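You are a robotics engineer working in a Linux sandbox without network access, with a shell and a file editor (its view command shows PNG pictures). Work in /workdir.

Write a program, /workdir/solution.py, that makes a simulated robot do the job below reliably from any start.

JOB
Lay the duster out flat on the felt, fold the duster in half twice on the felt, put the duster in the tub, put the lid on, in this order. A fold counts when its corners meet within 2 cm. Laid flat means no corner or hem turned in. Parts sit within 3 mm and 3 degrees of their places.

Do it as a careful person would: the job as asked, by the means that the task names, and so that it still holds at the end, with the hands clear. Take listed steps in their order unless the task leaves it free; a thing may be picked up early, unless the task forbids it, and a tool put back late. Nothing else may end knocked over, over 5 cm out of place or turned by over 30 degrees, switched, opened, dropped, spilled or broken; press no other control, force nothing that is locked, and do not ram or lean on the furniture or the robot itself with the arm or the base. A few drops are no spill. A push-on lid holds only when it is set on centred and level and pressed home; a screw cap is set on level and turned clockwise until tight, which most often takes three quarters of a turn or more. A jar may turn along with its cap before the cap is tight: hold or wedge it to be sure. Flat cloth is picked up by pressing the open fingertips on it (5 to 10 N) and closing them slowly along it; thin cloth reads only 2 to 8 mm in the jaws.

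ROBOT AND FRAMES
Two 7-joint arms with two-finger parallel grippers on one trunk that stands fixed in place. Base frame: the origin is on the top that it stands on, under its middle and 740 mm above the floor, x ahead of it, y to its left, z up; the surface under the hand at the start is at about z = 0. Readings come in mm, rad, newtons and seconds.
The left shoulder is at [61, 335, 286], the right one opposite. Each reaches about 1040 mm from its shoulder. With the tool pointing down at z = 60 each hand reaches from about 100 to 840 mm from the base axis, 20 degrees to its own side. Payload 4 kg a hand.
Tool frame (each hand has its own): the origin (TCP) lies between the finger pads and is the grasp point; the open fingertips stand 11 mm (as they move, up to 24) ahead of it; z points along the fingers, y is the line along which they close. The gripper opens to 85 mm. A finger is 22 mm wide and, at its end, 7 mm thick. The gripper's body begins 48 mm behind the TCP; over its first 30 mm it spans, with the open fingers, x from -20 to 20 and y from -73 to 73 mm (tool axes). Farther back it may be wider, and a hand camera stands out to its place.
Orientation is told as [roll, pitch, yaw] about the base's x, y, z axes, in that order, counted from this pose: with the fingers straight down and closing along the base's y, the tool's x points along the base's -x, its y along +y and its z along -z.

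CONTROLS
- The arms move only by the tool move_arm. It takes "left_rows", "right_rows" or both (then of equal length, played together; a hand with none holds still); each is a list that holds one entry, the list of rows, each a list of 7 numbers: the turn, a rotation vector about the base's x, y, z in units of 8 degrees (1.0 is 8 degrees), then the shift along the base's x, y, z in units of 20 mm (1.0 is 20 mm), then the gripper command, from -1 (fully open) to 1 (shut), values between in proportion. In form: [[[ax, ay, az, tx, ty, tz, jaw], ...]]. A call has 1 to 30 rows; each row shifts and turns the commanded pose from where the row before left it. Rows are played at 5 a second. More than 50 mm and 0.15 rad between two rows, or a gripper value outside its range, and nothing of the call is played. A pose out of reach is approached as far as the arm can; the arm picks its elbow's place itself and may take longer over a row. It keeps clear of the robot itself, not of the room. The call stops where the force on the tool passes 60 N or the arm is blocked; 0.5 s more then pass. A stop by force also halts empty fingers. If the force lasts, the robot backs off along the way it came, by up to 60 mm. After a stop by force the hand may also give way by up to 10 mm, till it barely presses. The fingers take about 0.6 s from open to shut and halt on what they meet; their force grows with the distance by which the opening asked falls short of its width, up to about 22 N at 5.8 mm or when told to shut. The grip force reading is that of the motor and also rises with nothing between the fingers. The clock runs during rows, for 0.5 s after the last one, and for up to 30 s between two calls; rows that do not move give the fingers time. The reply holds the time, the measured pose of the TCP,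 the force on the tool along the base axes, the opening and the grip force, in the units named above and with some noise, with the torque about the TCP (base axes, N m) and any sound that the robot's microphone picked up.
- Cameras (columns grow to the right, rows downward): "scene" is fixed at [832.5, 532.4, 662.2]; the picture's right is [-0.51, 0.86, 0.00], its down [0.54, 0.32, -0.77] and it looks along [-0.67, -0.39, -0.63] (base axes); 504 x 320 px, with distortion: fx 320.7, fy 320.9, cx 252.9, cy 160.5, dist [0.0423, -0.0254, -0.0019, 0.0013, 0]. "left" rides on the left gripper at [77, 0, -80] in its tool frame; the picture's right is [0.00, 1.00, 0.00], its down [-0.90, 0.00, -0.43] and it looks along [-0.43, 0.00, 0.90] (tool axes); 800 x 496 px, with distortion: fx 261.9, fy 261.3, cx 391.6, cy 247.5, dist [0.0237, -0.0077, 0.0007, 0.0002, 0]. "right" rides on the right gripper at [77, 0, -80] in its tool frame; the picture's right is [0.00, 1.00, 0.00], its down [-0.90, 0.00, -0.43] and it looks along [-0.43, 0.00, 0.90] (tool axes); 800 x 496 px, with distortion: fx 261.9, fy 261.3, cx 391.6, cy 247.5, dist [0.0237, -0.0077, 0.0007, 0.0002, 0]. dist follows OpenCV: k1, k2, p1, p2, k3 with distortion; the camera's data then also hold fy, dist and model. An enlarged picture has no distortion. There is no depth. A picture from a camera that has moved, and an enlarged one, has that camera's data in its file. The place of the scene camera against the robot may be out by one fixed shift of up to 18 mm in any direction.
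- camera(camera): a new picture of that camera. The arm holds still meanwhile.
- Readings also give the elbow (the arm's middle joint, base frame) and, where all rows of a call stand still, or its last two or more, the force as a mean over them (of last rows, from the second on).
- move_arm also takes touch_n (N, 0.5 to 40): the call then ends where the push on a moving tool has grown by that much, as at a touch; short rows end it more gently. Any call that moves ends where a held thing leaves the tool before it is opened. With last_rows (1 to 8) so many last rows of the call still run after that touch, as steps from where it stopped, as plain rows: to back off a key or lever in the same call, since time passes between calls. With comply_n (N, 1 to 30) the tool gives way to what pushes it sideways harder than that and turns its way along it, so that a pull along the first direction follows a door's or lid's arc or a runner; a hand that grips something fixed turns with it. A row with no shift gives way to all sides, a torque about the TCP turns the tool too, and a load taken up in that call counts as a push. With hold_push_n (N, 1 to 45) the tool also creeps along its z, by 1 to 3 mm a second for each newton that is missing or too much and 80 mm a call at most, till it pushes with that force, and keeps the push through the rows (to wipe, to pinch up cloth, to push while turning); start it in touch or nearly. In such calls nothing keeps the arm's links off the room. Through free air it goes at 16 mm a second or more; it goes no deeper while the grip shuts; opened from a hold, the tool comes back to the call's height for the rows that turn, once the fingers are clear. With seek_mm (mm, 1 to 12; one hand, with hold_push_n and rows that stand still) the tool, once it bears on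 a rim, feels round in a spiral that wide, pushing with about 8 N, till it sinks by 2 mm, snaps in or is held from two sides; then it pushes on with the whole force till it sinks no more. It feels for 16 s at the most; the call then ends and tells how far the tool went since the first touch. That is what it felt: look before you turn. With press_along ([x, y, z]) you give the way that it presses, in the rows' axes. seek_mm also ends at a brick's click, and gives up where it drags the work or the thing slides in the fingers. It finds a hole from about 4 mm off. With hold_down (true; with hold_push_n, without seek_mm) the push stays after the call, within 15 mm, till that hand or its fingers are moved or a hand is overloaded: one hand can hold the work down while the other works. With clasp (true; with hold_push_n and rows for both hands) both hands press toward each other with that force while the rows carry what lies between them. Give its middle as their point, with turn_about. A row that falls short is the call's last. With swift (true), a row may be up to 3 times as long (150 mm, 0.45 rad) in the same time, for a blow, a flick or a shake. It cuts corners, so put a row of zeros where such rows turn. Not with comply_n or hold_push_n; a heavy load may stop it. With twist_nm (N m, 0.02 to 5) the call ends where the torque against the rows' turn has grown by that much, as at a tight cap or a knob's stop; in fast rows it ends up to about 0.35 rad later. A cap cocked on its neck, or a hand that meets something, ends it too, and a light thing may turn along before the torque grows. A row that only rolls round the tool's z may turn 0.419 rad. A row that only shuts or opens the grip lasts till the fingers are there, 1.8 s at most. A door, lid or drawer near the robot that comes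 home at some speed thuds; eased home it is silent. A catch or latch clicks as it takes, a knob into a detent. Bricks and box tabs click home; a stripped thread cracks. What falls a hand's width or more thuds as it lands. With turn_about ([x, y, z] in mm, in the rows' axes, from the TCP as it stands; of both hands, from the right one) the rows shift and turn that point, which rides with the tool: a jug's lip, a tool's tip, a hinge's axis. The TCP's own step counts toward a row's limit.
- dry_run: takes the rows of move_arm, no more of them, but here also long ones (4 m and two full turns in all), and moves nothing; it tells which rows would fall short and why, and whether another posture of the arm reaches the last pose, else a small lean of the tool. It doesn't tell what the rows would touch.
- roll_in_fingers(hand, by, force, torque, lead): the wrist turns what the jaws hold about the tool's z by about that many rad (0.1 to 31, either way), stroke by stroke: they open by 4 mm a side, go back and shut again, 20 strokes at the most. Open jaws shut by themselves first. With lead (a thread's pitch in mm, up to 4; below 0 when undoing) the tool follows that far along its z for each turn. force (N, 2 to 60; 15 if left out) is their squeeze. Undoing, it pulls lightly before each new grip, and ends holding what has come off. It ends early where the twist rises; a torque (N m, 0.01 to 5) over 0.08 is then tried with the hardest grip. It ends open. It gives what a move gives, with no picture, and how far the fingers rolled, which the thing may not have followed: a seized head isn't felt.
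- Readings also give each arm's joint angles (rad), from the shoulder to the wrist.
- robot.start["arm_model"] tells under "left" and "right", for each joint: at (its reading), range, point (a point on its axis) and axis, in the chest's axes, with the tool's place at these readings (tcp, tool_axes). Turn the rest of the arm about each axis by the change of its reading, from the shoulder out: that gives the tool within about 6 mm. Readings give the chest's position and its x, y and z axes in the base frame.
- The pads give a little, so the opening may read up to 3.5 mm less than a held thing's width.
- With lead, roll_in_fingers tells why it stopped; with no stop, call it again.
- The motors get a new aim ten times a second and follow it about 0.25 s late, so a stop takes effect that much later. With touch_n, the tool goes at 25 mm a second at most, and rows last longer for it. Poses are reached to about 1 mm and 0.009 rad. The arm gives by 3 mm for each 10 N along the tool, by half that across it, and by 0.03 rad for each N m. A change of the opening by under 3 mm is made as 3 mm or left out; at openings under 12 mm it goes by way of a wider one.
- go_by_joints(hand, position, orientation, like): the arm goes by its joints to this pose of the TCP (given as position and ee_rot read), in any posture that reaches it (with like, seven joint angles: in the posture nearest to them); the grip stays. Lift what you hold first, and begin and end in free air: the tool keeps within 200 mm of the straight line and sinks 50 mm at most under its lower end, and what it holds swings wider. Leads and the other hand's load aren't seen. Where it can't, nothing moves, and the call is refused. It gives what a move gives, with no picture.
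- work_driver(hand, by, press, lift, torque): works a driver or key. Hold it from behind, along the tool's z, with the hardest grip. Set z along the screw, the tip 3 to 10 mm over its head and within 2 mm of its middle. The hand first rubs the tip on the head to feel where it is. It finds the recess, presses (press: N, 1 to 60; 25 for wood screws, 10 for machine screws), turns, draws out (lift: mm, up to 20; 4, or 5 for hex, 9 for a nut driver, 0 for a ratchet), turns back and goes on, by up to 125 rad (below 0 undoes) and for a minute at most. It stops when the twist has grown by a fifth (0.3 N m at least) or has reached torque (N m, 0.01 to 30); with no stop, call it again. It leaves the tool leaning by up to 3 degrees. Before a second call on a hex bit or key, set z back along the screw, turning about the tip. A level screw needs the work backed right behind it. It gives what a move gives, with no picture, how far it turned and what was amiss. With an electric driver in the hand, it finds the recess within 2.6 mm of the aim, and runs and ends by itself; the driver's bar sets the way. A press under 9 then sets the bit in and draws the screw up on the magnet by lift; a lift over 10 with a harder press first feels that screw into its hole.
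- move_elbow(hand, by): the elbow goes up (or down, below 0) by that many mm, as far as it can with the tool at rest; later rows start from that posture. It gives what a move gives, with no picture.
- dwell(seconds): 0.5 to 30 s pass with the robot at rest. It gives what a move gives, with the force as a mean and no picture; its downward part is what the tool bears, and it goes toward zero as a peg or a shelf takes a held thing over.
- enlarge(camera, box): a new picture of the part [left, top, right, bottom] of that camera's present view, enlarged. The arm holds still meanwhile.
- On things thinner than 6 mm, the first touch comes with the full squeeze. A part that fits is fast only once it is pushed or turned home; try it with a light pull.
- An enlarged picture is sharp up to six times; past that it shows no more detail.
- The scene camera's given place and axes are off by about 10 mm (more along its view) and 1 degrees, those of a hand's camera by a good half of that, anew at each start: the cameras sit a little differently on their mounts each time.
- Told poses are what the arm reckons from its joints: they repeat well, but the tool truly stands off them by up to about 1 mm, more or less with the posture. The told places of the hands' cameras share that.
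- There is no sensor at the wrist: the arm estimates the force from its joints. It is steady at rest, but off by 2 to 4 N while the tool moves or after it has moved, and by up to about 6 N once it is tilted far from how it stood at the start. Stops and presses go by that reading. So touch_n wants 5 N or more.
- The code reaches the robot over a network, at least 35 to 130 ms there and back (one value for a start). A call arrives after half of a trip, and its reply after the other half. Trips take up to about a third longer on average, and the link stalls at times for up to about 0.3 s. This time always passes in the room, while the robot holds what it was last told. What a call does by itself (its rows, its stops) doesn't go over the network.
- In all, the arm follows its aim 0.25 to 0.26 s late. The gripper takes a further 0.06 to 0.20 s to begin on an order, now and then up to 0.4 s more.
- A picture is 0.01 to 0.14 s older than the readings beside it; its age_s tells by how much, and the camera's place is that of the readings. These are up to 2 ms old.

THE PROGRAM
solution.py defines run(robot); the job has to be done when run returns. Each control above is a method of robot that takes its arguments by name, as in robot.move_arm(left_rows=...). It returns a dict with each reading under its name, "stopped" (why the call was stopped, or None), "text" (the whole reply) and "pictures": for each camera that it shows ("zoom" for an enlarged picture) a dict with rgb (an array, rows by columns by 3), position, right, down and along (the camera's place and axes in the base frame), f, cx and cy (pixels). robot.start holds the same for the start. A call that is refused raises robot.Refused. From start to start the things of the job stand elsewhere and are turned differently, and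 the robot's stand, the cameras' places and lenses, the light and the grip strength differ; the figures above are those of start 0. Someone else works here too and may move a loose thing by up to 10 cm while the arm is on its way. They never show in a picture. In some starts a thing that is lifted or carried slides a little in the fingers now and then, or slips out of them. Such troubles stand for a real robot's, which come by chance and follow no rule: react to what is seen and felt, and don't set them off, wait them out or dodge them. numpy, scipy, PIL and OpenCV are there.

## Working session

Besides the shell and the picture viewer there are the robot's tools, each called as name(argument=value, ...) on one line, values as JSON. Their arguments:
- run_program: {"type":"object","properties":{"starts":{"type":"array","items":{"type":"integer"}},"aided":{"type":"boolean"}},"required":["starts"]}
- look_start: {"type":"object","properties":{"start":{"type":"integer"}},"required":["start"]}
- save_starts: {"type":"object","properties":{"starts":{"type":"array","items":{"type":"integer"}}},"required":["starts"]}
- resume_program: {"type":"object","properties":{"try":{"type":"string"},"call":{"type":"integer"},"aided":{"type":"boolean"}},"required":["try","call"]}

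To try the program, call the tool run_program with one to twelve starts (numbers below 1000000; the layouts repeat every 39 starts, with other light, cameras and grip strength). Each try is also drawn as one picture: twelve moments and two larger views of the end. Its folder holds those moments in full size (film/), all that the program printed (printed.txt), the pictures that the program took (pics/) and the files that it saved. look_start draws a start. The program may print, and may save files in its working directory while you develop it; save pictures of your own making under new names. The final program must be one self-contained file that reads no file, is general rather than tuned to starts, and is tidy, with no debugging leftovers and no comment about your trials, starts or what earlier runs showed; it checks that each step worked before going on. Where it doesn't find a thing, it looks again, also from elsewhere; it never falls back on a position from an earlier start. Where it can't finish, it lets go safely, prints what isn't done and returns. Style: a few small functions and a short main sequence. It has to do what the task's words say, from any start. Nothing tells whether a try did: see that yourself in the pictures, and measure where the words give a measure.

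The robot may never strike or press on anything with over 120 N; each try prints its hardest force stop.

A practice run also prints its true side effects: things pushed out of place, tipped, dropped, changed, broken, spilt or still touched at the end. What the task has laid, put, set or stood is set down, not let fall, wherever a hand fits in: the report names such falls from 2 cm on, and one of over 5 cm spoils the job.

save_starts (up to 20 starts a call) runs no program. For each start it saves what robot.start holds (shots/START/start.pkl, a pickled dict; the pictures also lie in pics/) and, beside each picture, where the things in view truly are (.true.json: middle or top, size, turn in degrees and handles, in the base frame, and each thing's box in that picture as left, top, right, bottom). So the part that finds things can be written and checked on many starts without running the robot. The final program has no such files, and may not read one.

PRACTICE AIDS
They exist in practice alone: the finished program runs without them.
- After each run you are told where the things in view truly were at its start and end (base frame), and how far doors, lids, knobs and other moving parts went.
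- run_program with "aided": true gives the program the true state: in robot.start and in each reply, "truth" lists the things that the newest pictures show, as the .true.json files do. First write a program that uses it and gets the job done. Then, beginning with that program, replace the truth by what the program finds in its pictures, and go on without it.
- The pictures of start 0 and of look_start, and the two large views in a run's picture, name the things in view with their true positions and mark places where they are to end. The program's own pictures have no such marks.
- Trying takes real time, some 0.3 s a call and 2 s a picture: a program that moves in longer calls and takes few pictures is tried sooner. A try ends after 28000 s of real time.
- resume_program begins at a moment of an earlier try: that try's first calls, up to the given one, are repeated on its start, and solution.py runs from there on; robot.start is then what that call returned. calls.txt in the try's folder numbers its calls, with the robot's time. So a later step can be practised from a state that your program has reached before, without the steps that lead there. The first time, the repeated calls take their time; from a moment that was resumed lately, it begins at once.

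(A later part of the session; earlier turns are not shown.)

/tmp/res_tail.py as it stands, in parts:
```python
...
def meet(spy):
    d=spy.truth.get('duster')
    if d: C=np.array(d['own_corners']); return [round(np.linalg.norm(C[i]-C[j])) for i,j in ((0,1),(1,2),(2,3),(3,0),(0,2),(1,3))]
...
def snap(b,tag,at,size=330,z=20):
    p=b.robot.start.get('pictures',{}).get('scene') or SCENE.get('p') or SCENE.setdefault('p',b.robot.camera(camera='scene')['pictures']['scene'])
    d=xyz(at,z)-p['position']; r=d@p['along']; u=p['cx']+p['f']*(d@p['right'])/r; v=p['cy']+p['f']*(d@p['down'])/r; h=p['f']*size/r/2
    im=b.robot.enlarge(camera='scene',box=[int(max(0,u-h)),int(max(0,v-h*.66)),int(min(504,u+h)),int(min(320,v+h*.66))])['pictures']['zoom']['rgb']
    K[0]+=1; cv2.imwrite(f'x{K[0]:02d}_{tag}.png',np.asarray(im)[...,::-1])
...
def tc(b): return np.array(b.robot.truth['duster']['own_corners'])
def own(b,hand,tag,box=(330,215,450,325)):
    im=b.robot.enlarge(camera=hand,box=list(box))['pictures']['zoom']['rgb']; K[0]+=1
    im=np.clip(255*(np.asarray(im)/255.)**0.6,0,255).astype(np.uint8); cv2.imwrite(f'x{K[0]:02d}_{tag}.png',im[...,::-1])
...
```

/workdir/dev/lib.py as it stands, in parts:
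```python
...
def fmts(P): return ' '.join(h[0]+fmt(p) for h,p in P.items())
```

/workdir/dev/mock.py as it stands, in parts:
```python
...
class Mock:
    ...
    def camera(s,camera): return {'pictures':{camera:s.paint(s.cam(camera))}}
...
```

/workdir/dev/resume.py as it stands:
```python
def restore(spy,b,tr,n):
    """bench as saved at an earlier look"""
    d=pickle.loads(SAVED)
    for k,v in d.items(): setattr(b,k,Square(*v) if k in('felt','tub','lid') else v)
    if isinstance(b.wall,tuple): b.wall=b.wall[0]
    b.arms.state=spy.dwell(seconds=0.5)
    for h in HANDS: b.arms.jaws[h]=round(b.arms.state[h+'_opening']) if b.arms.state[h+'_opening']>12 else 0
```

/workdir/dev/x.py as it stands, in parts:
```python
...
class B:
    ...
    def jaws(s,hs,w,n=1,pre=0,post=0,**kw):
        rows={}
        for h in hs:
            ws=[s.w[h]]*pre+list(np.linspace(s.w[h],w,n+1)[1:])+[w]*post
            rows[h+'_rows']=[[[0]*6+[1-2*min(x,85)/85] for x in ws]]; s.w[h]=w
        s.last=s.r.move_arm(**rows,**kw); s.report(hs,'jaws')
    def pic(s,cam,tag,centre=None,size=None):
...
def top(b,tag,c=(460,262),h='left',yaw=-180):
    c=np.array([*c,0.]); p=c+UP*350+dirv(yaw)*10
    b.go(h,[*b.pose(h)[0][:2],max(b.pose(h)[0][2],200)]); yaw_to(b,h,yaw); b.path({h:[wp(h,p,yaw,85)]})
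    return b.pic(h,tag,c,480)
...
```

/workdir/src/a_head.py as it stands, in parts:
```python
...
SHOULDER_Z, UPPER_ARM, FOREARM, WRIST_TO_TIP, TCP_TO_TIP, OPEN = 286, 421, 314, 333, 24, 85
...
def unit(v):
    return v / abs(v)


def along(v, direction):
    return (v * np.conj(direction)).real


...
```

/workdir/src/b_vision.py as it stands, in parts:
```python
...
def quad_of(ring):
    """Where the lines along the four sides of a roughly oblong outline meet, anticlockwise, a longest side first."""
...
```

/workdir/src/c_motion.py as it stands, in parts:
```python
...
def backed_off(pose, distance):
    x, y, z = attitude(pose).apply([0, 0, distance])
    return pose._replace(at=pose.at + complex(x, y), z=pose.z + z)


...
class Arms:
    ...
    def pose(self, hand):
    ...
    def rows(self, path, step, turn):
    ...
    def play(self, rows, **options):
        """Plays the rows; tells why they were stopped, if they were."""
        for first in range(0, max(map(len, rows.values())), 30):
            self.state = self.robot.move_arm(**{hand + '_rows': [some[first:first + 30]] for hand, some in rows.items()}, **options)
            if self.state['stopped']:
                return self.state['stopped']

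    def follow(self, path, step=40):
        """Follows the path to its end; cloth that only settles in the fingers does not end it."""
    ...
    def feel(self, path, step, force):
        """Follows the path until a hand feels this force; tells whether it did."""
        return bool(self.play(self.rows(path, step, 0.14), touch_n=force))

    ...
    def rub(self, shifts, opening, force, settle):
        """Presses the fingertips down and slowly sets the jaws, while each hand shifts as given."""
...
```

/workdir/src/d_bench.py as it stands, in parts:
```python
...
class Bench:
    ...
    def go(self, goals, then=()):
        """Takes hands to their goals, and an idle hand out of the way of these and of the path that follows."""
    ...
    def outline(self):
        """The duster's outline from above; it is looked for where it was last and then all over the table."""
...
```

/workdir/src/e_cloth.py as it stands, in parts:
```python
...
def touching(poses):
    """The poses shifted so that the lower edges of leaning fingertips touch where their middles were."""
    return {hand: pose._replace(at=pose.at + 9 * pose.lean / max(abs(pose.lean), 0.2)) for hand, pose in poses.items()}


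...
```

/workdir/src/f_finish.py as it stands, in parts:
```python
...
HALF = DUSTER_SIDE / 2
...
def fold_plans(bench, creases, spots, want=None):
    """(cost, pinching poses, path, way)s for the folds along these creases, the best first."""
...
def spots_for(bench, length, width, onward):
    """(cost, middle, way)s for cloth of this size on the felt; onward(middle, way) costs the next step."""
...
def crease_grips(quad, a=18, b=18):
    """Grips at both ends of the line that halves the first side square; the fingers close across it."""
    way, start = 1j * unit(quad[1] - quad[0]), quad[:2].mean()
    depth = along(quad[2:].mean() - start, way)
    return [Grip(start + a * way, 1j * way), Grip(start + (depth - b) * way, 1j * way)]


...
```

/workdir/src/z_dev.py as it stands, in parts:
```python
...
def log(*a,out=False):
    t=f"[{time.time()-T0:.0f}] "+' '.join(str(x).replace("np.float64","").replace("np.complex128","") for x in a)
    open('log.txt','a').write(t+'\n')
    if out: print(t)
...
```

```bash
cd /workdir; cat dev/v.sh dev/last.sh dev/build.sh dev/common.py dev/h11.py; echo ------; cat dev/e17f.py; echo -----; cat dev/e19.py
```

```text
#!/bin/bash
# v.sh TRY N harness 'params'
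cd /workdir; (cat dev/$3; echo "$4") > /tmp/x.py; dev/res.sh $1 $2 /tmp/x.py; rm -f view/m.png
#!/bin/bash
# last.sh pattern cols width : montage of the newest run
cd /workdir; python dev/mont.py $(ls -d runs/* | tail -1) "$1" $2 $3 2>/dev/null
#!/bin/bash
cd /workdir/src; cat a_head.py b_vision.py c_motion.py d_bench.py $(ls e_*.py f_*.py 2>/dev/null) z_dev.py $1 > /workdir/solution.py; python -c "exec(open('/workdir/solution.py').read())"
def meet(spy):
    d=spy.truth.get('duster')
    if d: C=np.array(d['own_corners']); return [round(np.linalg.norm(C[i]-C[j])) for i,j in ((0,1),(1,2),(2,3),(3,0),(0,2),(1,3))]
_sd=set_down
def set_down(b): log('HITCH',sys.exc_info()[1]); _sd(b)
K=[0]
def snap(b,tag,at,size=330,z=20):
    p=b.robot.start.get('pictures',{}).get('scene') or SCENE.get('p') or SCENE.setdefault('p',b.robot.camera(camera='scene')['pictures']['scene'])
    d=xyz(at,z)-p['position']; r=d@p['along']; u=p['cx']+p['f']*(d@p['right'])/r; v=p['cy']+p['f']*(d@p['down'])/r; h=p['f']*size/r/2
    im=b.robot.enlarge(camera='scene',box=[int(max(0,u-h)),int(max(0,v-h*.66)),int(min(504,u+h)),int(min(320,v+h*.66))])['pictures']['zoom']['rgb']
    K[0]+=1; cv2.imwrite(f'x{K[0]:02d}_{tag}.png',np.asarray(im)[...,::-1])
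SCENE={}
def rel(b,way,tag):
    """true corners in the frame of the way, from the hands' middle"""
    d=b.robot.truth.get('duster'); C=np.array(d['own_corners']); P=(C[:,0]+1j*C[:,1]); m=P.mean(); Q=(P-m)/way
    log(tag,'along',np.round(Q.real).astype(int).tolist(),'across',np.round(Q.imag).astype(int).tolist(),'z',C[:,2].astype(int).tolist(),'max',max(meet(b.robot)),out=True)
def tc(b): return np.array(b.robot.truth['duster']['own_corners'])
def own(b,hand,tag,box=(330,215,450,325)):
    im=b.robot.enlarge(camera=hand,box=list(box))['pictures']['zoom']['rgb']; K[0]+=1
    im=np.clip(255*(np.asarray(im)/255.)**0.6,0,255).astype(np.uint8); cv2.imwrite(f'x{K[0]:02d}_{tag}.png',im[...,::-1])
def fold_x(b,ring,creases,spots,PR,tag):
    A=b.arms; O=PR.get('O',22-28j); PITCH[0]=PR['pitch']
    plans=fold_plans(b,creases,spots,PR.get('want'))
    cost,P,ahead,middle,way=plans[0]
    P={h:p._replace(at=p.at-ahead*PR['bias']) for h,p in touching(P).items()}
    path=fold_path(P,ahead,middle,way)
    log(tag,round(cost,1),fmts(P),'->',fmts(path[-1]),out=True)
    C=tc(b)@[1,1j,0]; top=along(C-middle_of(P),ahead)<0
    def st(t,way,pic=None):
        if pic and tag=='B': snap(b,tag+t,*pic)
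        else: b.robot.camera(camera='scene')
        C=tc(b); Z=C@[1,1j,0]; Q=(Z-Z.mean())/way
        if t in('taut','before') or tag=='A' and t!='free': return
        log(tag,t,' '.join(f"{'T' if top[i] else 'B'}{NAME[i]}({Q[i].real:.0f},{Q[i].imag:.0f},z{C[i,2]:.0f})" for i in sorted(range(4),key=lambda i:(not top[i],NAME[i]))),'meet',meet(b.robot)[:4],max(meet(b.robot)),[A.state[h+'_opening'] for h in HANDS],out=True)
    st('before',ahead)
    for k,ws in enumerate(PR['w']):
        if k: A.set_jaws(HANDS,14); A.follow([{h:backed_off(p,12) for h,p in P.items()}],10)
        A.jaws.update(zip(P,ws))
        if k: A.play({h:[[0]*6+[1-2*A.jaws[h]/OPEN]]*2 for h in P})
        else: b.go({h:backed_off(p,70) for h,p in P.items()},path); A.follow([{h:backed_off(p,22) for h,p in P.items()}],20)
        A.feel([{h:backed_off(p,1) for h,p in P.items()}],5,8)
        A.rub({h:0 for h in P},0,PR['F'],6); st('pinched',ahead)
        if k<len(PR['w'])-1: own(b,list(P)[0],'first',(310,200,470,320))
    own(b,list(P)[0],'p',(310,200,470,320))
    path=fold_path({h:p._replace(at=A.pose(h).at) for h,p in P.items()},ahead,middle,way)
    A.follow(path[:4],25); st('hang',way,(middle_of(A.poses())+O,400,110)); own(b,list(P)[0],'h',(310,200,470,320))
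    A.follow(path[4:],20); st('taut',way)
    A.set_jaws(HANDS,18); A.follow([raised(A.poses(),70)],25); b.duster=middle; ring=b.outline(); st('free',way,(ring.mean()+O,300,10))
    for i in range(4): NAME[i]='o' if top[i] else 'i'
    return way,ring
NAME=['']*4
def hem_first(q,way): return np.roll(q,2) if along(q[:2].mean()-q.mean(),way)>0 else q
------
def fold_x(b,ring,creases,spots,PR,tag):
    A=b.arms; O=PR.get('O',22-28j); PITCH[0]=PR['pitch']
    plans=fold_plans(b,creases,spots,PR.get('want'))
    cost,P,ahead,middle,way=plans[0]
    P={h:p._replace(at=p.at-ahead*PR['bias']) for h,p in touching(P).items()}
    path=fold_path(P,ahead,middle,way)
    log(tag,round(cost,1),fmts(P),'->',fmts(path[-1]),out=True)
    C=tc(b)@[1,1j,0]; top=along(C-middle_of(P),ahead)<0
    def st(t,way,pic=None):
        if pic and tag=='B': snap(b,tag+t,*pic)
        else: b.robot.camera(camera='scene')
        C=tc(b); Z=C@[1,1j,0]; Q=(Z-Z.mean())/way
        if t in('taut','before') or tag=='A' and t!='free': return
        log(tag,t,' '.join(f"{'T' if top[i] else 'B'}{NAME[i]}({Q[i].real:.0f},{Q[i].imag:.0f},z{C[i,2]:.0f})" for i in sorted(range(4),key=lambda i:(not top[i],NAME[i]))),'meet',meet(b.robot)[:4],max(meet(b.robot)),[A.state[h+'_opening'] for h in HANDS],out=True)
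    st('before',ahead)
    for k,ws in enumerate(PR['w']):
        if k: A.set_jaws(HANDS,14); A.follow([{h:backed_off(p,12) for h,p in P.items()}],10)
        A.jaws.update(zip(P,ws))
        if k: A.play({h:[[0]*6+[1-2*A.jaws[h]/OPEN]]*2 for h in P})
        else: b.go({h:backed_off(p,70) for h,p in P.items()},path); A.follow([{h:backed_off(p,22) for h,p in P.items()}],20)
        A.feel([{h:backed_off(p,1) for h,p in P.items()}],5,8)
        A.rub({h:0 for h in P},0,PR['F'],6); st('pinched',ahead)
        if k<len(PR['w'])-1: own(b,list(P)[0],'first',(310,200,470,320))
    own(b,list(P)[0],'p',(310,200,470,320))
    path=fold_path({h:p._replace(at=A.pose(h).at) for h,p in P.items()},ahead,middle,way)
    A.follow(path[:4],25); st('hang',way,(middle_of(A.poses())+O,400,110)); own(b,list(P)[0],'h',(310,200,470,320))
    A.follow(path[4:],20); st('taut',way)
    A.set_jaws(HANDS,18); A.follow([raised(A.poses(),70)],25); b.duster=middle; ring=b.outline(); st('free',way,(ring.mean()+O,300,10))
    for i in range(4): NAME[i]='o' if top[i] else 'i'
    return way,ring
NAME=['']*4
def hem_first(q,way): return np.roll(q,2) if along(q[:2].mean()-q.mean(),way)>0 else q
def frame_of(b,ring,way):
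    """closed corner, way to the crease, way to the spine"""
    C=tc(b)@[1,1j,0]; q=quad_of(ring); k=np.argmax(abs(q-C.mean())); O=q[k]
    e=[unit(O-q[k-1]),unit(O-q[(k+1)%4])]; e.sort(key=lambda v:-along(v,way))
    sg=np.sign(along(e[1],1j*e[0])); u=unit(e[0]+e[1]/(1j*sg))
    return O,u,1j*sg*u
def show(b,tag,O,u,s,pic=None):
    if pic is not None: snap(b,tag,O-(u+s)*95+pic,230,10)
    else: b.robot.camera(camera='scene')
    C=tc(b); Z=O-C@[1,1j,0]
    log(tag,' '.join(f"{N2[i]}({along(Z[i],u):.0f},{along(Z[i],s):.0f},z{C[i,2]:.0f})" for i in np.argsort(N2)),'max',max(meet(b.robot)),out=True)
    return Z
def push(b,h,end,way,run,F,wide,mode,hover=0):
    A=b.arms; front=11 if mode=='side' else 7+wide/2
    ax=way if mode=='side' else 1j*way
    cost,p=min([b.stance(h,Pose(end-way*front,0,wound(h,end,np.angle(ax*k)),0j),[0j]) for k in (1,-1)],key=lambda e:e[0]+abs(e[1].yaw-A.pose(h).yaw)/5)
    a=p._replace(at=p.at-way*run); A.jaws[h]=wide
    b.travel({h:backed_off(a,50)}); A.follow([{h:backed_off(a,14)}],20); A.feel([{h:backed_off(a,-3)}],5,5)
    n=int(run/4)+1; sh=way*run/n/20; j=1-2*wide/OPEN
    A.play({h:[[0,0,0,0,0,0,j]]*2+[[0,0,0,sh.real,sh.imag,0,j]]*n+[[0,0,0,0,0,0,j]]*2},hold_push_n=F)
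    return p
def pin(b,h,at,F):
    A=b.arms; A.jaws[h]=0
    cost,p=min([b.stance(h,Pose(at,0,wound(h,at,y),0j)) for y in np.arange(8)*np.pi/4],key=lambda e:e[0]+abs(e[1].yaw-A.pose(h).yaw)/5)
    b.go({h:backed_off(p,50)}); A.follow([{h:backed_off(p,20)}],20); A.feel([{h:backed_off(p,-2)}],5,F)
N2=['']*4
def test(spy,b):
    restore(spy,b,0,0); ring=b.outline(); A=b.arms
    if P2:
        way=WAY; NAME[:]=NM; N1=list(NM)
        way,ring=fold_x(b,ring,[crease_grips(hem_first(quad_of(ring),way),*P2['ins'])],spots_for(b,HALF,HALF,lambda m,w:abs(np.angle((b.tub.at-m)/w))/4),P2,'B')
        N2[:]=[('T' if NAME[i]=='o' else 'B')+N1[i] for i in range(4)]; log('WAY',np.degrees(np.angle(way)),N2,spy.n,out=True)
    else: way=WAY; N2[:]=NM
    O,u,s=frame_of(b,ring,way); Z=show(b,'laid',O,u,s,J['O'])
    h=J['hand']
    if J['pin']: pin(b,OTHER[h],O-(u+s)*J['pin'],8)
    for k,(d,e) in enumerate(((u,s),(s,u))*J['rounds']):
        lo,hi=along(Z,d).min(),along(Z,d).max()
        if hi-lo<8: continue
        far=np.argmax(along(Z,d))
        p=push(b,h,O-d*(lo+J['short'])-e*(along(Z[far],e)-J['in']),d,hi-lo-J['short']+10,J['F'],J['wide'],J['mode'])
        show(b,f'push{k}',O,u,s,J['O'] if k==0 else None)
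        A.follow([{h:p._replace(at=p.at-d*4,z=8)},{h:p._replace(at=p.at-d*6,z=50)}],12); Z=show(b,f'left{k}',O,u,s)
    A.follow([raised(A.poses(),50)],20); show(b,'end',O,u,s,J['O'])
NAME=['']*4
-----
def end_grips(quad,d,side):
    """both ends of the first side; the fingers close square to it"""
    e=unit(quad[1]-quad[0]); inward=1j*e
    return [Grip(quad[0]+side*e+d*inward,inward),Grip(quad[1]-side*e+d*inward,inward)]
def end_path(held,ahead,middle,way,reach):
    X=middle+way*HALF/2; turn=np.angle(way/ahead); L=292-reach
    start,above=middle_of(held),X+way*45
    rise=[carried(held,start+(above-start)*sh,turn*sh,z) for sh,z in ((0,0.45*L),(0.3,L),(0.65,L+35))]
    return rise+[carried(held,X+way*s,turn,z) for s,z in ((45,L+35),(35,L-5),(-45,L-40),(-125,L-110),(-150,L-140))]
def end_plans(b,sides,spots,reach):
    plans,limit=[],OUT
    holds=[(held,-g[0].inward) for g in sides for held in holds_of(g) if steady_stances(b,[held],OUT)[0]<OUT]
    for (sc,middle,way),(held,ahead) in product(spots,holds):
        if sc<limit and along(way,ahead)>-0.5:
            p=end_path(held,ahead,middle,way,reach); turn=np.angle(way/ahead)
            cost,poses=steady_stances(b,[held,carried(held,middle+way*(HALF/2-reach),turn,0),p[3],p[-1]],limit-sc)
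            cost+=sc+abs(turn)/2+abs(middle_of(p[3])-middle_of(held))/400
            if cost<limit: plans.append((cost,poses,ahead,middle,way)); limit=min(limit,cost+1.5)
    return sorted(plans,key=cost_of)
def fold_z(b,ring,quads,spots,PR,tag='B'):
    A=b.arms; O=PR.get('O',22-28j); D=PR['D']; W=D+PR['out']; reach=D-2
    cost,P,ahead,middle,way=end_plans(b,[end_grips(q,D-W/2,PR['side']) for q in quads],spots,reach)[0]
    P={h:p._replace(lean=p.lean-ahead*PR['tilt']) for h,p in touching(P).items()}; path=end_path(P,ahead,middle,way,reach)
    log(tag,round(cost,1),fmts(P),'->',fmts(path[-1]),out=True)
    C0=tc(b)@[1,1j,0]; top=along(C0-C0.mean(),ahead)>0
    hem=min(P,key=lambda h:abs(C0-P[h].at).min()); sg=np.sign(along(P[OTHER[hem]].at-P[hem].at,1j*ahead))
    def st(t,way,pic=None):
        if pic: snap(b,tag+t,*pic)
        else: b.robot.camera(camera='scene')
        C=tc(b); Z=C@[1,1j,0]; Q=(Z-(A.pose(hem).at if t in('pinched','hang','half','down') else Z[~top].mean()))/way
        log(tag,t,' '.join(f"{'T' if top[i] else 'B'}{NAME[i]}({Q[i].real:.0f},{sg*Q[i].imag:.0f},z{C[i,2]:.0f})" for i in sorted(range(4),key=lambda i:(not top[i],NAME[i]))),'max',max(meet(b.robot)),[A.state[h+'_opening'] for h in (hem,OTHER[hem])],out=True)
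    st('before',ahead)
    pinch(b,P,W,PR['F'],{h:-ahead*(W/2-2) for h in P},path); st('pinched',ahead)
    held={h:p._replace(at=A.pose(h).at,lean=p.lean+ahead*PR['tilt']) for h,p in P.items()}
    path=end_path(held,ahead,middle,way,reach)
    A.follow(path[:4],30); st('hang',way,(middle_of(A.poses())+O,450,130))
    A.follow(path[4:],22); st('half',way,(middle+O,350,30))
    C=tc(b)@[1,1j,0]; turn=np.angle(way/ahead)
    end=C[~top].mean()+(middle_of(held)-C0[top].mean())*np.exp(1j*turn)+way*PR['over']
    A.follow([carried(held,end+way*s,turn,z) for s,z in PR['down']],15); st('down',way,(middle+O,300,10))
    H=A.poses(); n=6; w2=PR['open']
    A.jaws.update(left=w2,right=w2); sh=way*(w2/2-2)/n/20
    A.play({h:[[0,0,0,sh.real,sh.imag,0,1-2*w/OPEN] for w in np.linspace(0,w2,n+1)[1:]] for h in H})
    A.follow([raised(A.poses(),60)],15); b.duster=middle; st('free',way,(middle+O,260,10))
    return st,hem,way,middle,O
def test(spy,b):
    restore(spy,b,0,0); ring=b.outline(); quad=quad_of(ring); NAME[:]=NM
    st,hem,way,middle,O=fold_z(b,ring,[np.roll(quad,k) for k in (1,3)],spots_for(b,HALF,HALF,lambda m,w:0),P2)
NAME=['']*4
```

```bash
cd /workdir; cat dev/e7.py; echo ----; cat dev/e16f.py; echo ----; cat dev/lib.py; ls runs | tail -30; cat shots/0/*.true.json 2>/dev/null | head -c 2500; ls shots | head
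```

```text
def press_stances(b,points,way):
    found=[]
    for hands,turns in product(permutations(HANDS),product(QUARTERS,repeat=2)):
        found.append(stances(b,{h:Pose(p,0,wound(h,p,np.angle(way*t)),0j) for h,p,t in zip(hands,points,turns)}))
    return sorted(found,key=cost_of)
def test(spy,b):
    restore(spy,b,0,0); ring=b.outline(); A=b.arms; c=ring.mean(); O=22-28j
    log(meet(spy),out=True); snap(b,'start',c+O,450,0)
    for k in range(4):
        C=tc(b)@[1,1j,0]; a,bb=np.roll(C,-k)[:2]; way=unit(bb-a)
        pts=[p+unit(c-p)*26 for p in (a,bb)]
        cost,P=press_stances(b,pts,way)[0]; log(k,round(cost,1),fmts(P),out=True)
        if cost>OUT: continue
        A.jaws.update(left=0,right=0); b.go({h:backed_off(p,60) for h,p in P.items()})
        A.follow([{h:backed_off(p,16) for h,p in P.items()}],20); A.feel([{h:backed_off(p,0) for h,p in P.items()}],5,6)
        m=middle_of(P); rows={h:[[0,0,0,(s*unit(p.at-m)).real/20,(s*unit(p.at-m)).imag/20,0,1] for s in [0.1,-0.1]*2+[1.5]*8+[0,0]] for h,p in P.items()}
        A.play(rows,hold_push_n=F); snap(b,f'p{k}',c+O,450,0); log(' pulled',meet(spy),A.state['left_contact_force'],out=True)
        A.follow([raised(A.poses(),60)],25); spy.camera(camera='scene'); log(' free',meet(spy),spy.truth['duster']['lies_open'],out=True)
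    ring=b.outline(); snap(b,'end',c+O,450,0)
----
def fold_x(b,ring,creases,spots,PR,tag):
    A=b.arms; O=PR.get('O',22-28j); PITCH[0]=PR['pitch']
    plans=fold_plans(b,creases,spots,PR.get('want'))
    cost,P,ahead,middle,way=plans[0]
    P={h:p._replace(at=p.at-ahead*PR['bias']) for h,p in touching(P).items()}
    path=fold_path(P,ahead,middle,way)
    log(tag,round(cost,1),fmts(P),'->',fmts(path[-1]),out=True)
    C=tc(b)@[1,1j,0]; top=along(C-middle_of(P),ahead)<0
    def st(t,way,pic=None):
        if pic and tag=='B': snap(b,tag+t,*pic)
        else: b.robot.camera(camera='scene')
        C=tc(b); Z=C@[1,1j,0]; Q=(Z-Z.mean())/way
        if t in('taut','before') or tag=='A' and t!='free': return
        log(tag,t,' '.join(f"{'T' if top[i] else 'B'}{NAME[i]}({Q[i].real:.0f},{Q[i].imag:.0f},z{C[i,2]:.0f})" for i in sorted(range(4),key=lambda i:(not top[i],NAME[i]))),'meet',meet(b.robot)[:4],max(meet(b.robot)),[A.state[h+'_opening'] for h in HANDS],out=True)
    st('before',ahead)
    for k,ws in enumerate(PR['w']):
        if k: A.set_jaws(HANDS,14); A.follow([{h:backed_off(p,12) for h,p in P.items()}],10)
        A.jaws.update(zip(P,ws))
        if k: A.play({h:[[0]*6+[1-2*A.jaws[h]/OPEN]]*2 for h in P})
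        else: b.go({h:backed_off(p,70) for h,p in P.items()},path); A.follow([{h:backed_off(p,22) for h,p in P.items()}],20)
        A.feel([{h:backed_off(p,1) for h,p in P.items()}],5,8)
        A.rub({h:0 for h in P},0,PR['F'],6); st('pinched',ahead)
        if k<len(PR['w'])-1: own(b,list(P)[0],'first',(310,200,470,320))
    own(b,list(P)[0],'p',(310,200,470,320))
    path=fold_path({h:p._replace(at=A.pose(h).at) for h,p in P.items()},ahead,middle,way)
    A.follow(path[:4],25); st('hang',way,(middle_of(A.poses())+O,400,110)); own(b,list(P)[0],'h',(310,200,470,320))
    A.follow(path[4:],20); st('taut',way)
    A.set_jaws(HANDS,18); A.follow([raised(A.poses(),70)],25); b.duster=middle; ring=b.outline(); st('free',way,(ring.mean()+O,300,10))
    for i in range(4): NAME[i]='o' if top[i] else 'i'
    return way,ring
NAME=['']*4
def hem_first(q,way): return np.roll(q,2) if along(q[:2].mean()-q.mean(),way)>0 else q
def turn_holds(q,PR):
    """q: hem first. yields (held, last, creeps, u)"""
    for H0,S0,H1,S1 in ((q[0],q[3],q[1],q[2]),(q[1],q[2],q[0],q[3])):
        u=unit(H1-H0); s=1j*u*np.sign(along(S0-H0,1j*u)); mirror=lambda v: v-2*u*along(v,u)
        spec=[]
        for tip,to,sg,(ang,D,W,side,yawed,splay) in ((H0,H1,1,PR['hem']),(S0,S1,-1,PR['spine'])):
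            g=u*np.cos(ang)+sg*s*np.sin(ang); off=sg*s*side
            spec.append((tip+off+g*(D-W/2),g,to+mirror(off+g*(D-2))+u*PR['over'],yawed*np.angle(-mirror(g)/g),sg*s*splay+g*PR.get('tilt',0.04),W,sg*s))
        for hands,sides in product(permutations(HANDS),product((1j,-1j),repeat=2)):
            held={h:Pose(at,0,wound(h,at,np.angle(g*sd)),lean) for h,sd,(at,g,end,dy,lean,W,o) in zip(hands,sides,spec)}
            last={h:Pose(end,0,held[h].yaw+dy,o*PR.get('splay',0.2)-u*PR['pitch']) for h,(at,g,end,dy,lean,W,o) in zip(hands,spec)}
            yield held,last,{h:(g,W) for h,(at,g,end,dy,lean,W,o) in zip(hands,spec)},u
def turn_plans(b,q,PR,limit=OUT):
    plans=[]
    for held,last,gs,u in turn_holds(q,PR):
        cost,P=steady_stances(b,[held,last,{h:between(held[h],last[h],0.5)._replace(z=90,lean=last[h].lean) for h in held}],limit)
        if P:
            E={h:p._replace(lean=p.lean+(P[h].lean-held[h].lean)*np.exp(1j*(p.yaw-held[h].yaw))) for h,p in last.items()}
            plans.append((cost,touching(P),E,gs,u)); limit=min(limit,cost+0.5)
    return sorted(plans,key=cost_of)
def strip(m,w): return m+w*np.array([-74+148j,-74-148j,74-148j,74+148j])
def turn_cost(b,m,w,PR):
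    p=turn_plans(b,strip(m,w),PR); return p[0][0] if p else OUT
def fold_t(b,ring,way,PR,tag='B'):
    A=b.arms; O=PR.get("O",22-28j); q=hem_first(quad_of(ring),way)
    cost,P,E,gs,u=turn_plans(b,q,PR)[0]; hem,spine=P
    log(tag,round(cost,1),fmts(P),'->',fmts(E),out=True)
    C0=tc(b)@[1,1j,0]; top=along(C0-C0.mean(),u)<0; B0=C0[~top].mean(); mid=B0-u*74+way*74; sg=np.sign(along(way,1j*u))
    def st(t,pic=None):
        if pic: snap(b,tag+t,*pic)
        else: b.robot.camera(camera='scene')
        C=tc(b); Z=C@[1,1j,0]; Q=(Z-B0)/u
        log(tag,t,' '.join(f"{'T' if top[i] else 'B'}{NAME[i]}({Q[i].real:.0f},{sg*Q[i].imag:.0f},z{C[i,2]:.0f})" for i in sorted(range(4),key=lambda i:(not top[i],NAME[i]))),'max',max(meet(b.robot)),[A.state[h+'_opening'] for h in P],out=True)
    st('before')
    A.jaws.update({h:W for h,(g,W) in gs.items()})
    b.go({h:backed_off(p,70) for h,p in P.items()}); A.follow([{h:backed_off(p,22) for h,p in P.items()}],20)
    A.feel([{h:backed_off(p,1) for h,p in P.items()}],5,8)
    A.rub({h:g*(W/2-2) for h,(g,W) in gs.items()},0,PR['F'],6); st('pinched')
    H=A.poses()
    path=[{h:between(H[h],E[h],sh)._replace(z=z,lean=between(H[h],E[h],min(1,4*sh)).lean) for h in P} for sh,z in PR['arc']]
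    if not A.can_follow(path): log('CANNOT',out=True)
    A.follow(path[:3],22); st('over',(middle_of(A.poses())+O,350,40))
    if PR.get('own'): own(b,hem,'over',(310,200,470,320))
    A.follow(path[3:],18); st('down',(mid+O,300,10))
    A.set_jaws(HANDS,PR['open']); A.follow([raised(A.poses(),60)],15); st('free',(mid+O,260,10))
    return st,hem,B0,u,mid,O
def press(b,h,at,F,secs,yaw=None):
    A=b.arms; A.jaws[h]=0; p=b.stance(h,Pose(at,0,A.pose(h).yaw if yaw is None else yaw,0j),SIDE_LEAN[:1])[1]
    b.go({h:backed_off(p,60)}); A.follow([{h:backed_off(p,22)}],15); A.feel([{h:backed_off(p,0)}],5,F)
    if secs: A.state=b.robot.dwell(seconds=secs)
    A.follow([{h:backed_off(p,60)}],20)
ARC=((0.02,25),(0.2,72),(0.5,98),(0.8,72),(0.96,28),(1,10))
def test(spy,b):
    restore(spy,b,0,0); ring=b.outline()
    quad=quad_of(ring)
    if P1: way,ring=fold_x(b,ring,[g for g in (middle_grips(quad),middle_grips(np.roll(quad,1))) if 'at' not in P1 or min(abs(x.at-P1['at']) for x in g)<40],spots_for(b,HALF,DUSTER_SIDE,lambda m,w:turn_cost(b,m,w,P2)),P1,'A'); log('WAY',np.degrees(np.angle(way)),NAME,spy.n,out=True)
    else: way=WAY; NAME[:]=NM
    st,hem,B0,u,mid,O=fold_t(b,ring,way,P2)
    after(b,st,hem,B0,u,way,mid,O)
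def crimp(b,h,tip,g,D,W,F):
    A=b.arms; at=tip+g*(D-W/2)
    cost,p=min([b.stance(h,Pose(at,0,wound(h,at,np.angle(g*k)),0j),[0j]) for k in (1j,-1j)],key=lambda e:e[0]+abs(e[1].yaw-A.pose(h).yaw)/5)
    A.jaws[h]=W; b.go({h:backed_off(p,60)}); A.follow([{h:backed_off(p,25)}],20); A.feel([{h:backed_off(p,1)}],5,7)
    A.rub({h:g*(W/2-2)},0,F,4); o=A.state[h+'_opening']; A.play(A.rows([raised(A.poses([h]),5)],12,0.14)); A.set_jaws([h],W+10); A.play(A.rows([raised(A.poses([h]),50)],12,0.14)); return o
def after(b,st,hem,B0,u,way,mid,O):
    s=1j*u*np.sign(along(way,1j*u))
    press(b,hem,B0-u*12+way*12,7,3); st('pressed',(mid+O,260,10))
    o=crimp(b,hem,B0,unit(s-u),38,32,6); st(f'crimped{o}',(mid+O,260,10))
NAME=['']*4
----
import pickle,json,time,glob,os,sys
exec(''.join(open(f).read() for f in sorted(glob.glob('/workdir/src/[a-f]_*.py'))))
def loadpic(f):
    p=json.load(open(f[:-4]+'.json')); p['rgb']=cv2.imread(f)[...,::-1].copy(); return p
def sq(q): return None if not q else f'({q.at.real:.1f},{q.at.imag:.1f} {np.degrees(np.angle(q.axis)):.1f} {q.side:.1f})'
def load(tr,n=None):
    f=sorted(glob.glob(f'/workdir/runs/{tr}*/bench{n or "*"}.pkl'),key=lambda f:int(f.split('bench')[-1][:-4]))[-1]
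    d=pickle.load(open(f,'rb')); R=pickle.load(open(os.path.dirname(f)+'/rec.pkl','rb'))
    class Rb: start={}
    b=Bench(Rb())
    for k,v in d.items(): setattr(b,k,Square(*v) if k in('felt','tub','lid') else v)
    if isinstance(b.wall,tuple): b.wall=b.wall[0]
    return b,R
def fmt(p): return f'({p.at.real:.0f},{p.at.imag:.0f},{p.z:.0f} y{np.degrees(p.yaw):.0f} l{np.degrees(abs(p.lean)):.0f})'
def fmts(P): return ' '.join(h[0]+fmt(p) for h,p in P.items())
036_start2
037_start2
038_start2
039_start2
040_start2
041_start2
042_start2
043_start2
044_start2
045_start2
046_start2
047_start9
048_start2
049_start2
050_start2
051_start2
052_start2
053_start2
054_start9
055_start9
056_start9
057_start2
058_start2
059_start2
060_start2
061_start2
062_start2
063_start2
064_start2
065_start2
0
1
10
11
12
13
14
15
16
17
```

```bash
cd /workdir; ls shots/0 shots/0/pics; cat shots/0/pics/000_scene.true.json; ls runs/060_start2 runs/064_start2; cat runs/060_start2/log.txt; cat runs/064_start2/log.txt; tail -30 runs/064_start2/printed.txt
```

```text
shots/0:
pics
start.pkl

shots/0/pics:
000_left.json
000_left.png
000_left.true.json
000_right.json
000_right.png
000_right.true.json
000_scene.json
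000_scene.png
000_scene.true.json
{"time_s": 0.0, "things": [{"name": "duster", "centre": [-9.0, -154.0, 16.0], "corners": [[90.0, -181.0, 10.0], [52.0, -79.0, 4.0], [-133.0, -103.0, 7.0], [-77.0, -203.0, 10.0]], "top_z": 56.0, "own_corners": [[81.0, -175.0, 1.0], [29.0, -241.0, 6.0], [-81.0, -88.0, 1.0], [52.0, -79.0, 4.0]], "lies_open": 0.28, "box": [188, 97, 235, 126]}, {"name": "felt", "top": [262.0, 64.0, 0.0], "size": [420.0, 420.0], "yaw": 45.0}, {"name": "duster tub", "top": [531.0, 183.0, 4.0], "size": [184.0, 184.0], "yaw": 128.0}, {"name": "tub", "centre": [531.0, 183.0, 25.0], "size": [190.0, 190.0, 50.0], "yaw": 128.0, "tilt": 0, "foot_top_z": [0.0, 50.0], "box": [137, 208, 232, 299]}, {"name": "tub lid", "centre": [313.0, 358.0, 17.0], "size": [192.0, 192.0, 34.0], "yaw": 27.0, "tilt": 0, "foot_top_z": [0.0, 34.0], "box": [257, 192, 340, 256]}]}runs/060_start2:
bench22.pkl
bench4.pkl
calls.txt
film
film.png
log.txt
pics
printed.txt
rec.pkl
solution.py
x01_p.png
x02_Bhang.png
x03_h.png
x04_Bfree.png
x05_laid.png

runs/064_start2:
bench4.pkl
calls.txt
film
film.png
log.txt
pics
printed.txt
rec.pkl
solution.py
x01_Bhang.png
x02_Bhalf.png
x03_Bdown.png
x04_Bfree.png
[5] #1 n4 t304 area 0.493 open 0.51 [(89, 0), (92, 0), (89, 3), (99, 1)]
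[7] B 2.2 r(387,227,0 y-164 l11) l(497,258,0 y-164 l4) -> r(402,320,10 y-165 l11) l(512,351,10 y-165 l4)
[41] B pinched Ti(-113,-2,z1) To(-105,1,z2) Bi(119,-7,z3) Bo(100,8,z1) meet [9, 205, 25, 233] 233 [2.9, 3.3]
[56] B hang Ti(-8,-8,z26) To(-6,1,z46) Bi(4,-7,z44) Bo(10,14,z53) meet [22, 22, 24, 22] 39 [2.9, 3.3]
[86] #2 n22 t339 area 0.274 open 0.29 [(109, 1), (97, -1), (95, 2), (96, 0)]
[86] B free Ti(-22,-7,z2) To(-7,-2,z1) Bi(11,-5,z2) Bo(18,14,z1) meet [17, 29, 20, 34] 45 [84.7, 18.0]
[86] WAY 105.37156570097028 ['Ti', 'To', 'Bo', 'Bi'] 23
[87] laid Bi(107,157,z2) Bo(101,176,z1) Ti(141,155,z2) To(125,160,z1) max 45
[106] 35 dry left  row 6: the arm would meet the other arm; short by 73.0 mm an
[107] 36 dry left  row 6: the arm would meet the other arm; short by 34.0 mm an
[108] 37 dry left  row 5: the arm would meet the other arm; short by 16.0 mm an
[109] 38 dry left  row 5: the arm would meet the other arm; short by 33.0 mm an
[109] EXC Hitch('no clear way for the left arm') [('test', 1168), ('push', 1145), ('travel', 516)]
[109] end t 357.2 calls 38 [(0.49), (0.27)]
[4] #1 n4 t304 area 0.493 open 0.51 [(89, 0), (92, 0), (90, 3), (99, 2)]
[8] B 2.2 r(423,101,0 y16 l12) l(524,130,0 y-164 l5) -> r(366,298,104 y15 l12) l(467,325,104 y-165 l5)
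[12] B before Ti(296,-0,z1) To(292,-6,z4) Bi(1,3,z1) Bo(-1,-3,z2) max 297 [18.0, 84.7]
[18] 8 elbow right [265.9, -146.7, 604.0]
[35]   pinched n 11 [('l', 4.0, (2.2), 9.1), ('r', 2.9, (3.8), 11.8)]
[37] B pinched Ti(1,-19,z3) To(2,-16,z13) Bi(-243,-17,z1) Bo(-243,-23,z2) max 245 [2.9, 4.0]
[51] B hang Ti(1,-20,z270) To(1,-16,z280) Bi(-3,29,z5) Bo(-2,-22,z18) max 279 [2.9, 3.3]
[62] B half Ti(1,-19,z103) To(1,-16,z112) Bi(187,30,z1) Bo(186,-27,z3) max 222 [2.9, 3.3]
[74] B down Ti(1,-18,z7) To(1,-15,z16) Bi(33,3,z1) Bo(23,-54,z3) max 58 [2.9, 3.3]
[83] B free Ti(-20,12,z1) To(-6,12,z2) Bi(9,28,z1) Bo(-9,-28,z3) max 58 [49.9, 50.4]
[83] end t 340.9 calls 21 [(0.49)]
[8] B 2.2 r(423,101,0 y16 l12) l(524,130,0 y-164 l5) -> r(366,298,104 y15 l12) l(467,325,104 y-165 l5)
[12] B before Ti(296,-0,z1) To(292,-6,z4) Bi(1,3,z1) Bo(-1,-3,z2) max 297 [18.0, 84.7]
[37] B pinched Ti(1,-19,z3) To(2,-16,z13) Bi(-243,-17,z1) Bo(-243,-23,z2) max 245 [2.9, 4.0]
[51] B hang Ti(1,-20,z270) To(1,-16,z280) Bi(-3,29,z5) Bo(-2,-22,z18) max 279 [2.9, 3.3]
[62] B half Ti(1,-19,z103) To(1,-16,z112) Bi(187,30,z1) Bo(186,-27,z3) max 222 [2.9, 3.3]
[74] B down Ti(1,-18,z7) To(1,-15,z16) Bi(33,3,z1) Bo(23,-54,z3) max 58 [2.9, 3.3]
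[83] B free Ti(-20,12,z1) To(-6,12,z2) Bi(9,28,z1) Bo(-9,-28,z3) max 58 [49.9, 50.4]
[83] end t 340.9 calls 21 [(0.49)]
```

View /workdir/start0/pics/000_scene.png

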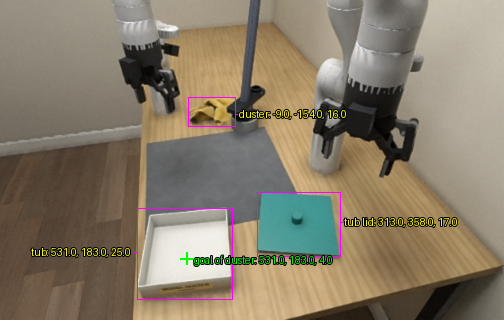

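```bash
cd /workdir; cat dev/res.sh dev/resume.py dev/mont.py; cat > dev/k.py <<'EOF'
class Strip:
    """frame of the folded strip: u along (the way it will be drawn), s toward the spine"""
    def __init__(S,b,ring,way,names,O=22-28j):
        S.b=b; S.O=O; q=hem_first(quad_of(ring),way); S.q=q
        S.s=1j*unit(q[1]-q[0]); S.hem=q[:2].mean(); S.spine=S.hem+S.s*along(q[2:].mean()-S.hem,S.s); S.names=list(names); S.c=(S.hem+S.spine)/2
    def plan(S,ins,want=None,spots=None):
        b=S.b; spots=spots or spots_for(b,HALF,HALF,lambda m,w:abs(np.angle((b.tub.at-m)/w))/4)
        cost,P,S.u,S.middle,S.way=fold_plans(b,[crease_grips(S.q,*ins)],spots,want)[0]
        S.H,S.P=list(P); S.setu(S.u); log('plan',round(cost,1),fmts(P),out=True); return touching(P)
    def setu(S,u):
        S.u=u; C=tc(S.b)@[1,1j,0]; S.top=along(C-S.c,S.u)<0; S.sg=np.sign(along(S.s,1j*S.u))
        S.N=[('T' if S.top[i] else 'B')+S.names[i] for i in range(4)]
    def st(S,t,pic=None,way=None,at=None):
        b=S.b; A=b.arms
        if pic: snap(b,t,*( (pic[0]+S.O,)+pic[1:]))
        else: b.robot.camera(camera='scene')
        C=tc(b); Z=C@[1,1j,0]; Q=(Z-(Z.mean() if at is None else at))/(way or S.u)
        log(t,' '.join(f"{S.N[i]}({Q[i].real:.0f},{S.sg*Q[i].imag:.0f},z{C[i,2]:.0f})" for i in np.argsort(S.N)[::-1]),'adj',max(meet(b.robot)[:4]),'max',max(meet(b.robot)),[A.state[h+'_opening'] for h in (S.H,S.P)],out=True)
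def hem_first(q,way): return np.roll(q,2) if along(q[:2].mean()-q.mean(),way)>0 else q
def land(b,P,F=8):
    A=b.arms; A.follow([{h:backed_off(p,22) for h,p in P.items()}],20); A.feel([{h:backed_off(p,1) for h,p in P.items()}],5,F)
def shut(b,h,to=0,step=6):
    A=b.arms; n=int(abs(A.jaws[h]-to)//step)+1
    A.play({h:[[0]*6+[1-2*w/OPEN] for w in np.r_[np.linspace(A.jaws[h],to,n+1)[1:],to]]}); A.jaws[h]=to
def mv(b,path,step=20): A=b.arms; return A.play(A.rows(path,step,0.14))
EOF
cat > /tmp/t.py <<'EOF'
def test(spy,b):
    restore(spy,b,0,0); ring=b.outline(); A=b.arms
    S=Strip(b,ring,np.exp(1j*np.radians(15.4)),'iooi'); P=S.plan((14,8)); H,SP=S.H,S.P
    A.jaws.update({H:60,SP:46}); b.go({h:backed_off(p,70) for h,p in P.items()})
    S.st('before',at=S.hem)
    land(b,{SP:P[SP]}); A.rub({SP:0},0,7,6); S.st('pinched',at=S.hem)
    p=P[SP]._replace(at=A.pose(SP).at)
    for z in (40,75,110):
        mv(b,[{SP:p._replace(z=z)}],15); S.st(f'up{z}',(S.c,400,40),at=S.hem); own(b,H,f'o{z}',(200,130,580,400))
EOF
cat dev/k.py /tmp/t.py > dev/x1.py; dev/v.sh 058 22 x1.py ""
```

```text
#!/bin/bash
# res.sh TRY N file : build a program that resumes with the bench saved at call N
cd /workdir; python -c "print('SAVED=',open('runs/$1/bench$2.pkl','rb').read())" > /tmp/res_tail.py; cat dev/resume.py dev/common.py $3 >> /tmp/res_tail.py; dev/build.sh /tmp/res_tail.py
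def restore(spy,b,tr,n):
    """bench as saved at an earlier look"""
    d=pickle.loads(SAVED)
    for k,v in d.items(): setattr(b,k,Square(*v) if k in('felt','tub','lid') else v)
    if isinstance(b.wall,tuple): b.wall=b.wall[0]
    b.arms.state=spy.dwell(seconds=0.5)
    for h in HANDS: b.arms.jaws[h]=round(b.arms.state[h+'_opening']) if b.arms.state[h+'_opening']>12 else 0
import sys,glob,cv2,numpy as np
d=sys.argv[1]; pat=sys.argv[2] if len(sys.argv)>2 else 'x*.png'; cols=int(sys.argv[3]) if len(sys.argv)>3 else 3
import os
if not os.path.isdir(d): d=sorted(glob.glob(f'/workdir/runs/{d}*'))[-1]
fs=sorted(glob.glob(d+'/'+pat)); W=int(sys.argv[4]) if len(sys.argv)>4 else 520; H=int(W*0.68); ims=[]
for f in fs:
    im=cv2.imread(f); k=min(W/im.shape[1],H/im.shape[0]); im=cv2.resize(im,None,fx=k,fy=k,interpolation=cv2.INTER_AREA)
    o=np.zeros((H,W,3),np.uint8); o[:im.shape[0],:im.shape[1]]=im[:H,:W]; cv2.putText(o,os.path.basename(f)[:-4],(3,H-5),0,0.4,(0,255,255),1); ims.append(o)
while len(ims)%cols: ims.append(np.zeros((H,W,3),np.uint8))
cv2.imwrite('/workdir/view/m.png',np.vstack([np.hstack(ims[i:i+cols]) for i in range(0,len(ims),cols)]))Traceback (most recent call last):
  File "<string>", line 1, in <module>
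    print('SAVED=',open('runs/058/bench22.pkl','rb').read())
                   ~~~~^^^^^^^^^^^^^^^^^^^^^^^^^^^^^
FileNotFoundError: [Errno 2] No such file or directory: 'runs/058/bench22.pkl'
```

resume_program(try="058_start2", call=163, aided=true)

```text
start 2: the program ran to its end; ended at 301 s after 0 calls; force stops 0; side effects: none; picture: runs/066_start2/film.png
truly, at the start (base frame, mm): duster middle [199.0, 77.0, 17.0], its own corners [[311.0, 62.0, 5.0], [261.0, -10.0, 6.0], [125.0, 131.0, 1.0], [252.0, 153.0, 4.0]], 29% lying open; felt top [474.0, 276.0, 0.0], turned 45.0 degrees; duster tub top [768.0, 477.0, 4.0], turned 46.0 degrees; tub middle [768.0, 477.0, 25.0], turned 46.0 degrees; tub lid middle [545.0, 630.0, 17.0], turned -54.0 degrees
truly, at the end (base frame, mm): duster middle [436.0, 239.0, 3.0], its own corners [[413.0, 80.0, 1.0], [406.0, 82.0, 4.0], [330.0, 365.0, 2.0], [337.0, 365.0, 1.0]], 51% lying open; felt top [474.0, 276.0, 0.0], turned 45.0 degrees; duster tub top [768.0, 477.0, 4.0], turned 46.0 degrees; tub middle [768.0, 477.0, 25.0], turned 46.0 degrees; tub lid middle [545.0, 630.0, 17.0], turned -54.0 degrees
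[0] EXC NameError("name 'SAVED' is not defined") [('test', 1121), ('restore', 1070)]
[0] end t 0 calls 0 []
```

```bash
cd /workdir; dev/last.sh 'x*.png' 2 520
```

```text
(no output)
```

View /workdir/view/m.png

```text
The path /workdir/view/m.png does not exist. Please provide a valid path.
```

```bash
cd /workdir; dev/v.sh 058_start2 22 x1.py ""
```

```text
(no output)
```

resume_program(try="058_start2", call=163, aided=true)

```text
start 2: the program ran to its end; ended at 333 s after 21 calls; force stops 0; side effects: duster is still touched; picture: runs/067_start2/film.png
truly, at the start (base frame, mm): duster middle [199.0, 77.0, 17.0], its own corners [[311.0, 62.0, 5.0], [261.0, -10.0, 6.0], [125.0, 131.0, 1.0], [252.0, 153.0, 4.0]], 29% lying open; felt top [474.0, 276.0, 0.0], turned 45.0 degrees; duster tub top [768.0, 477.0, 4.0], turned 46.0 degrees; tub middle [768.0, 477.0, 25.0], turned 46.0 degrees; tub lid middle [545.0, 630.0, 17.0], turned -54.0 degrees
truly, at the end (base frame, mm): duster middle [456.0, 245.0, 42.0], its own corners [[432.0, 147.0, 1.0], [427.0, 149.0, 2.0], [379.0, 293.0, 2.0], [382.0, 293.0, 1.0]], 25% lying open; felt top [474.0, 276.0, 0.0], turned 45.0 degrees; duster tub top [768.0, 477.0, 4.0], turned 46.0 degrees; tub middle [768.0, 477.0, 25.0], turned 46.0 degrees; tub lid middle [545.0, 630.0, 17.0], turned -54.0 degrees
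[7] plan 2.3 r(379,224,0 y16 l11) l(498,258,0 y-164 l4)
[15] before To(-144,1,z4) Ti(-148,8,z1) Bo(149,6,z2) Bi(147,12,z1) adj 295 max 297 [60.5, 46.0]
[45] pinched To(-141,17,z3) Ti(-145,20,z1) Bo(147,21,z2) Bi(146,24,z1) adj 291 max 292 [60.5, 4.0]
[51] up40 To(-134,21,z3) Ti(-137,25,z1) Bo(142,23,z2) Bi(141,26,z1) adj 278 max 279 [60.5, 3.5]
[59] up75 To(-113,31,z3) Ti(-116,35,z1) Bo(112,32,z2) Bi(111,35,z1) adj 228 max 229 [60.5, 3.5]
[68] up110 To(-85,40,z2) Ti(-89,44,z1) Bo(66,33,z2) Bi(65,36,z1) adj 154 max 155 [60.5, 3.5]
[70] end t 332.7 calls 21 [(0.49)]
```

```bash
cd /workdir; dev/last.sh 'x*.png' 2 520
```

```text
(no output)
```

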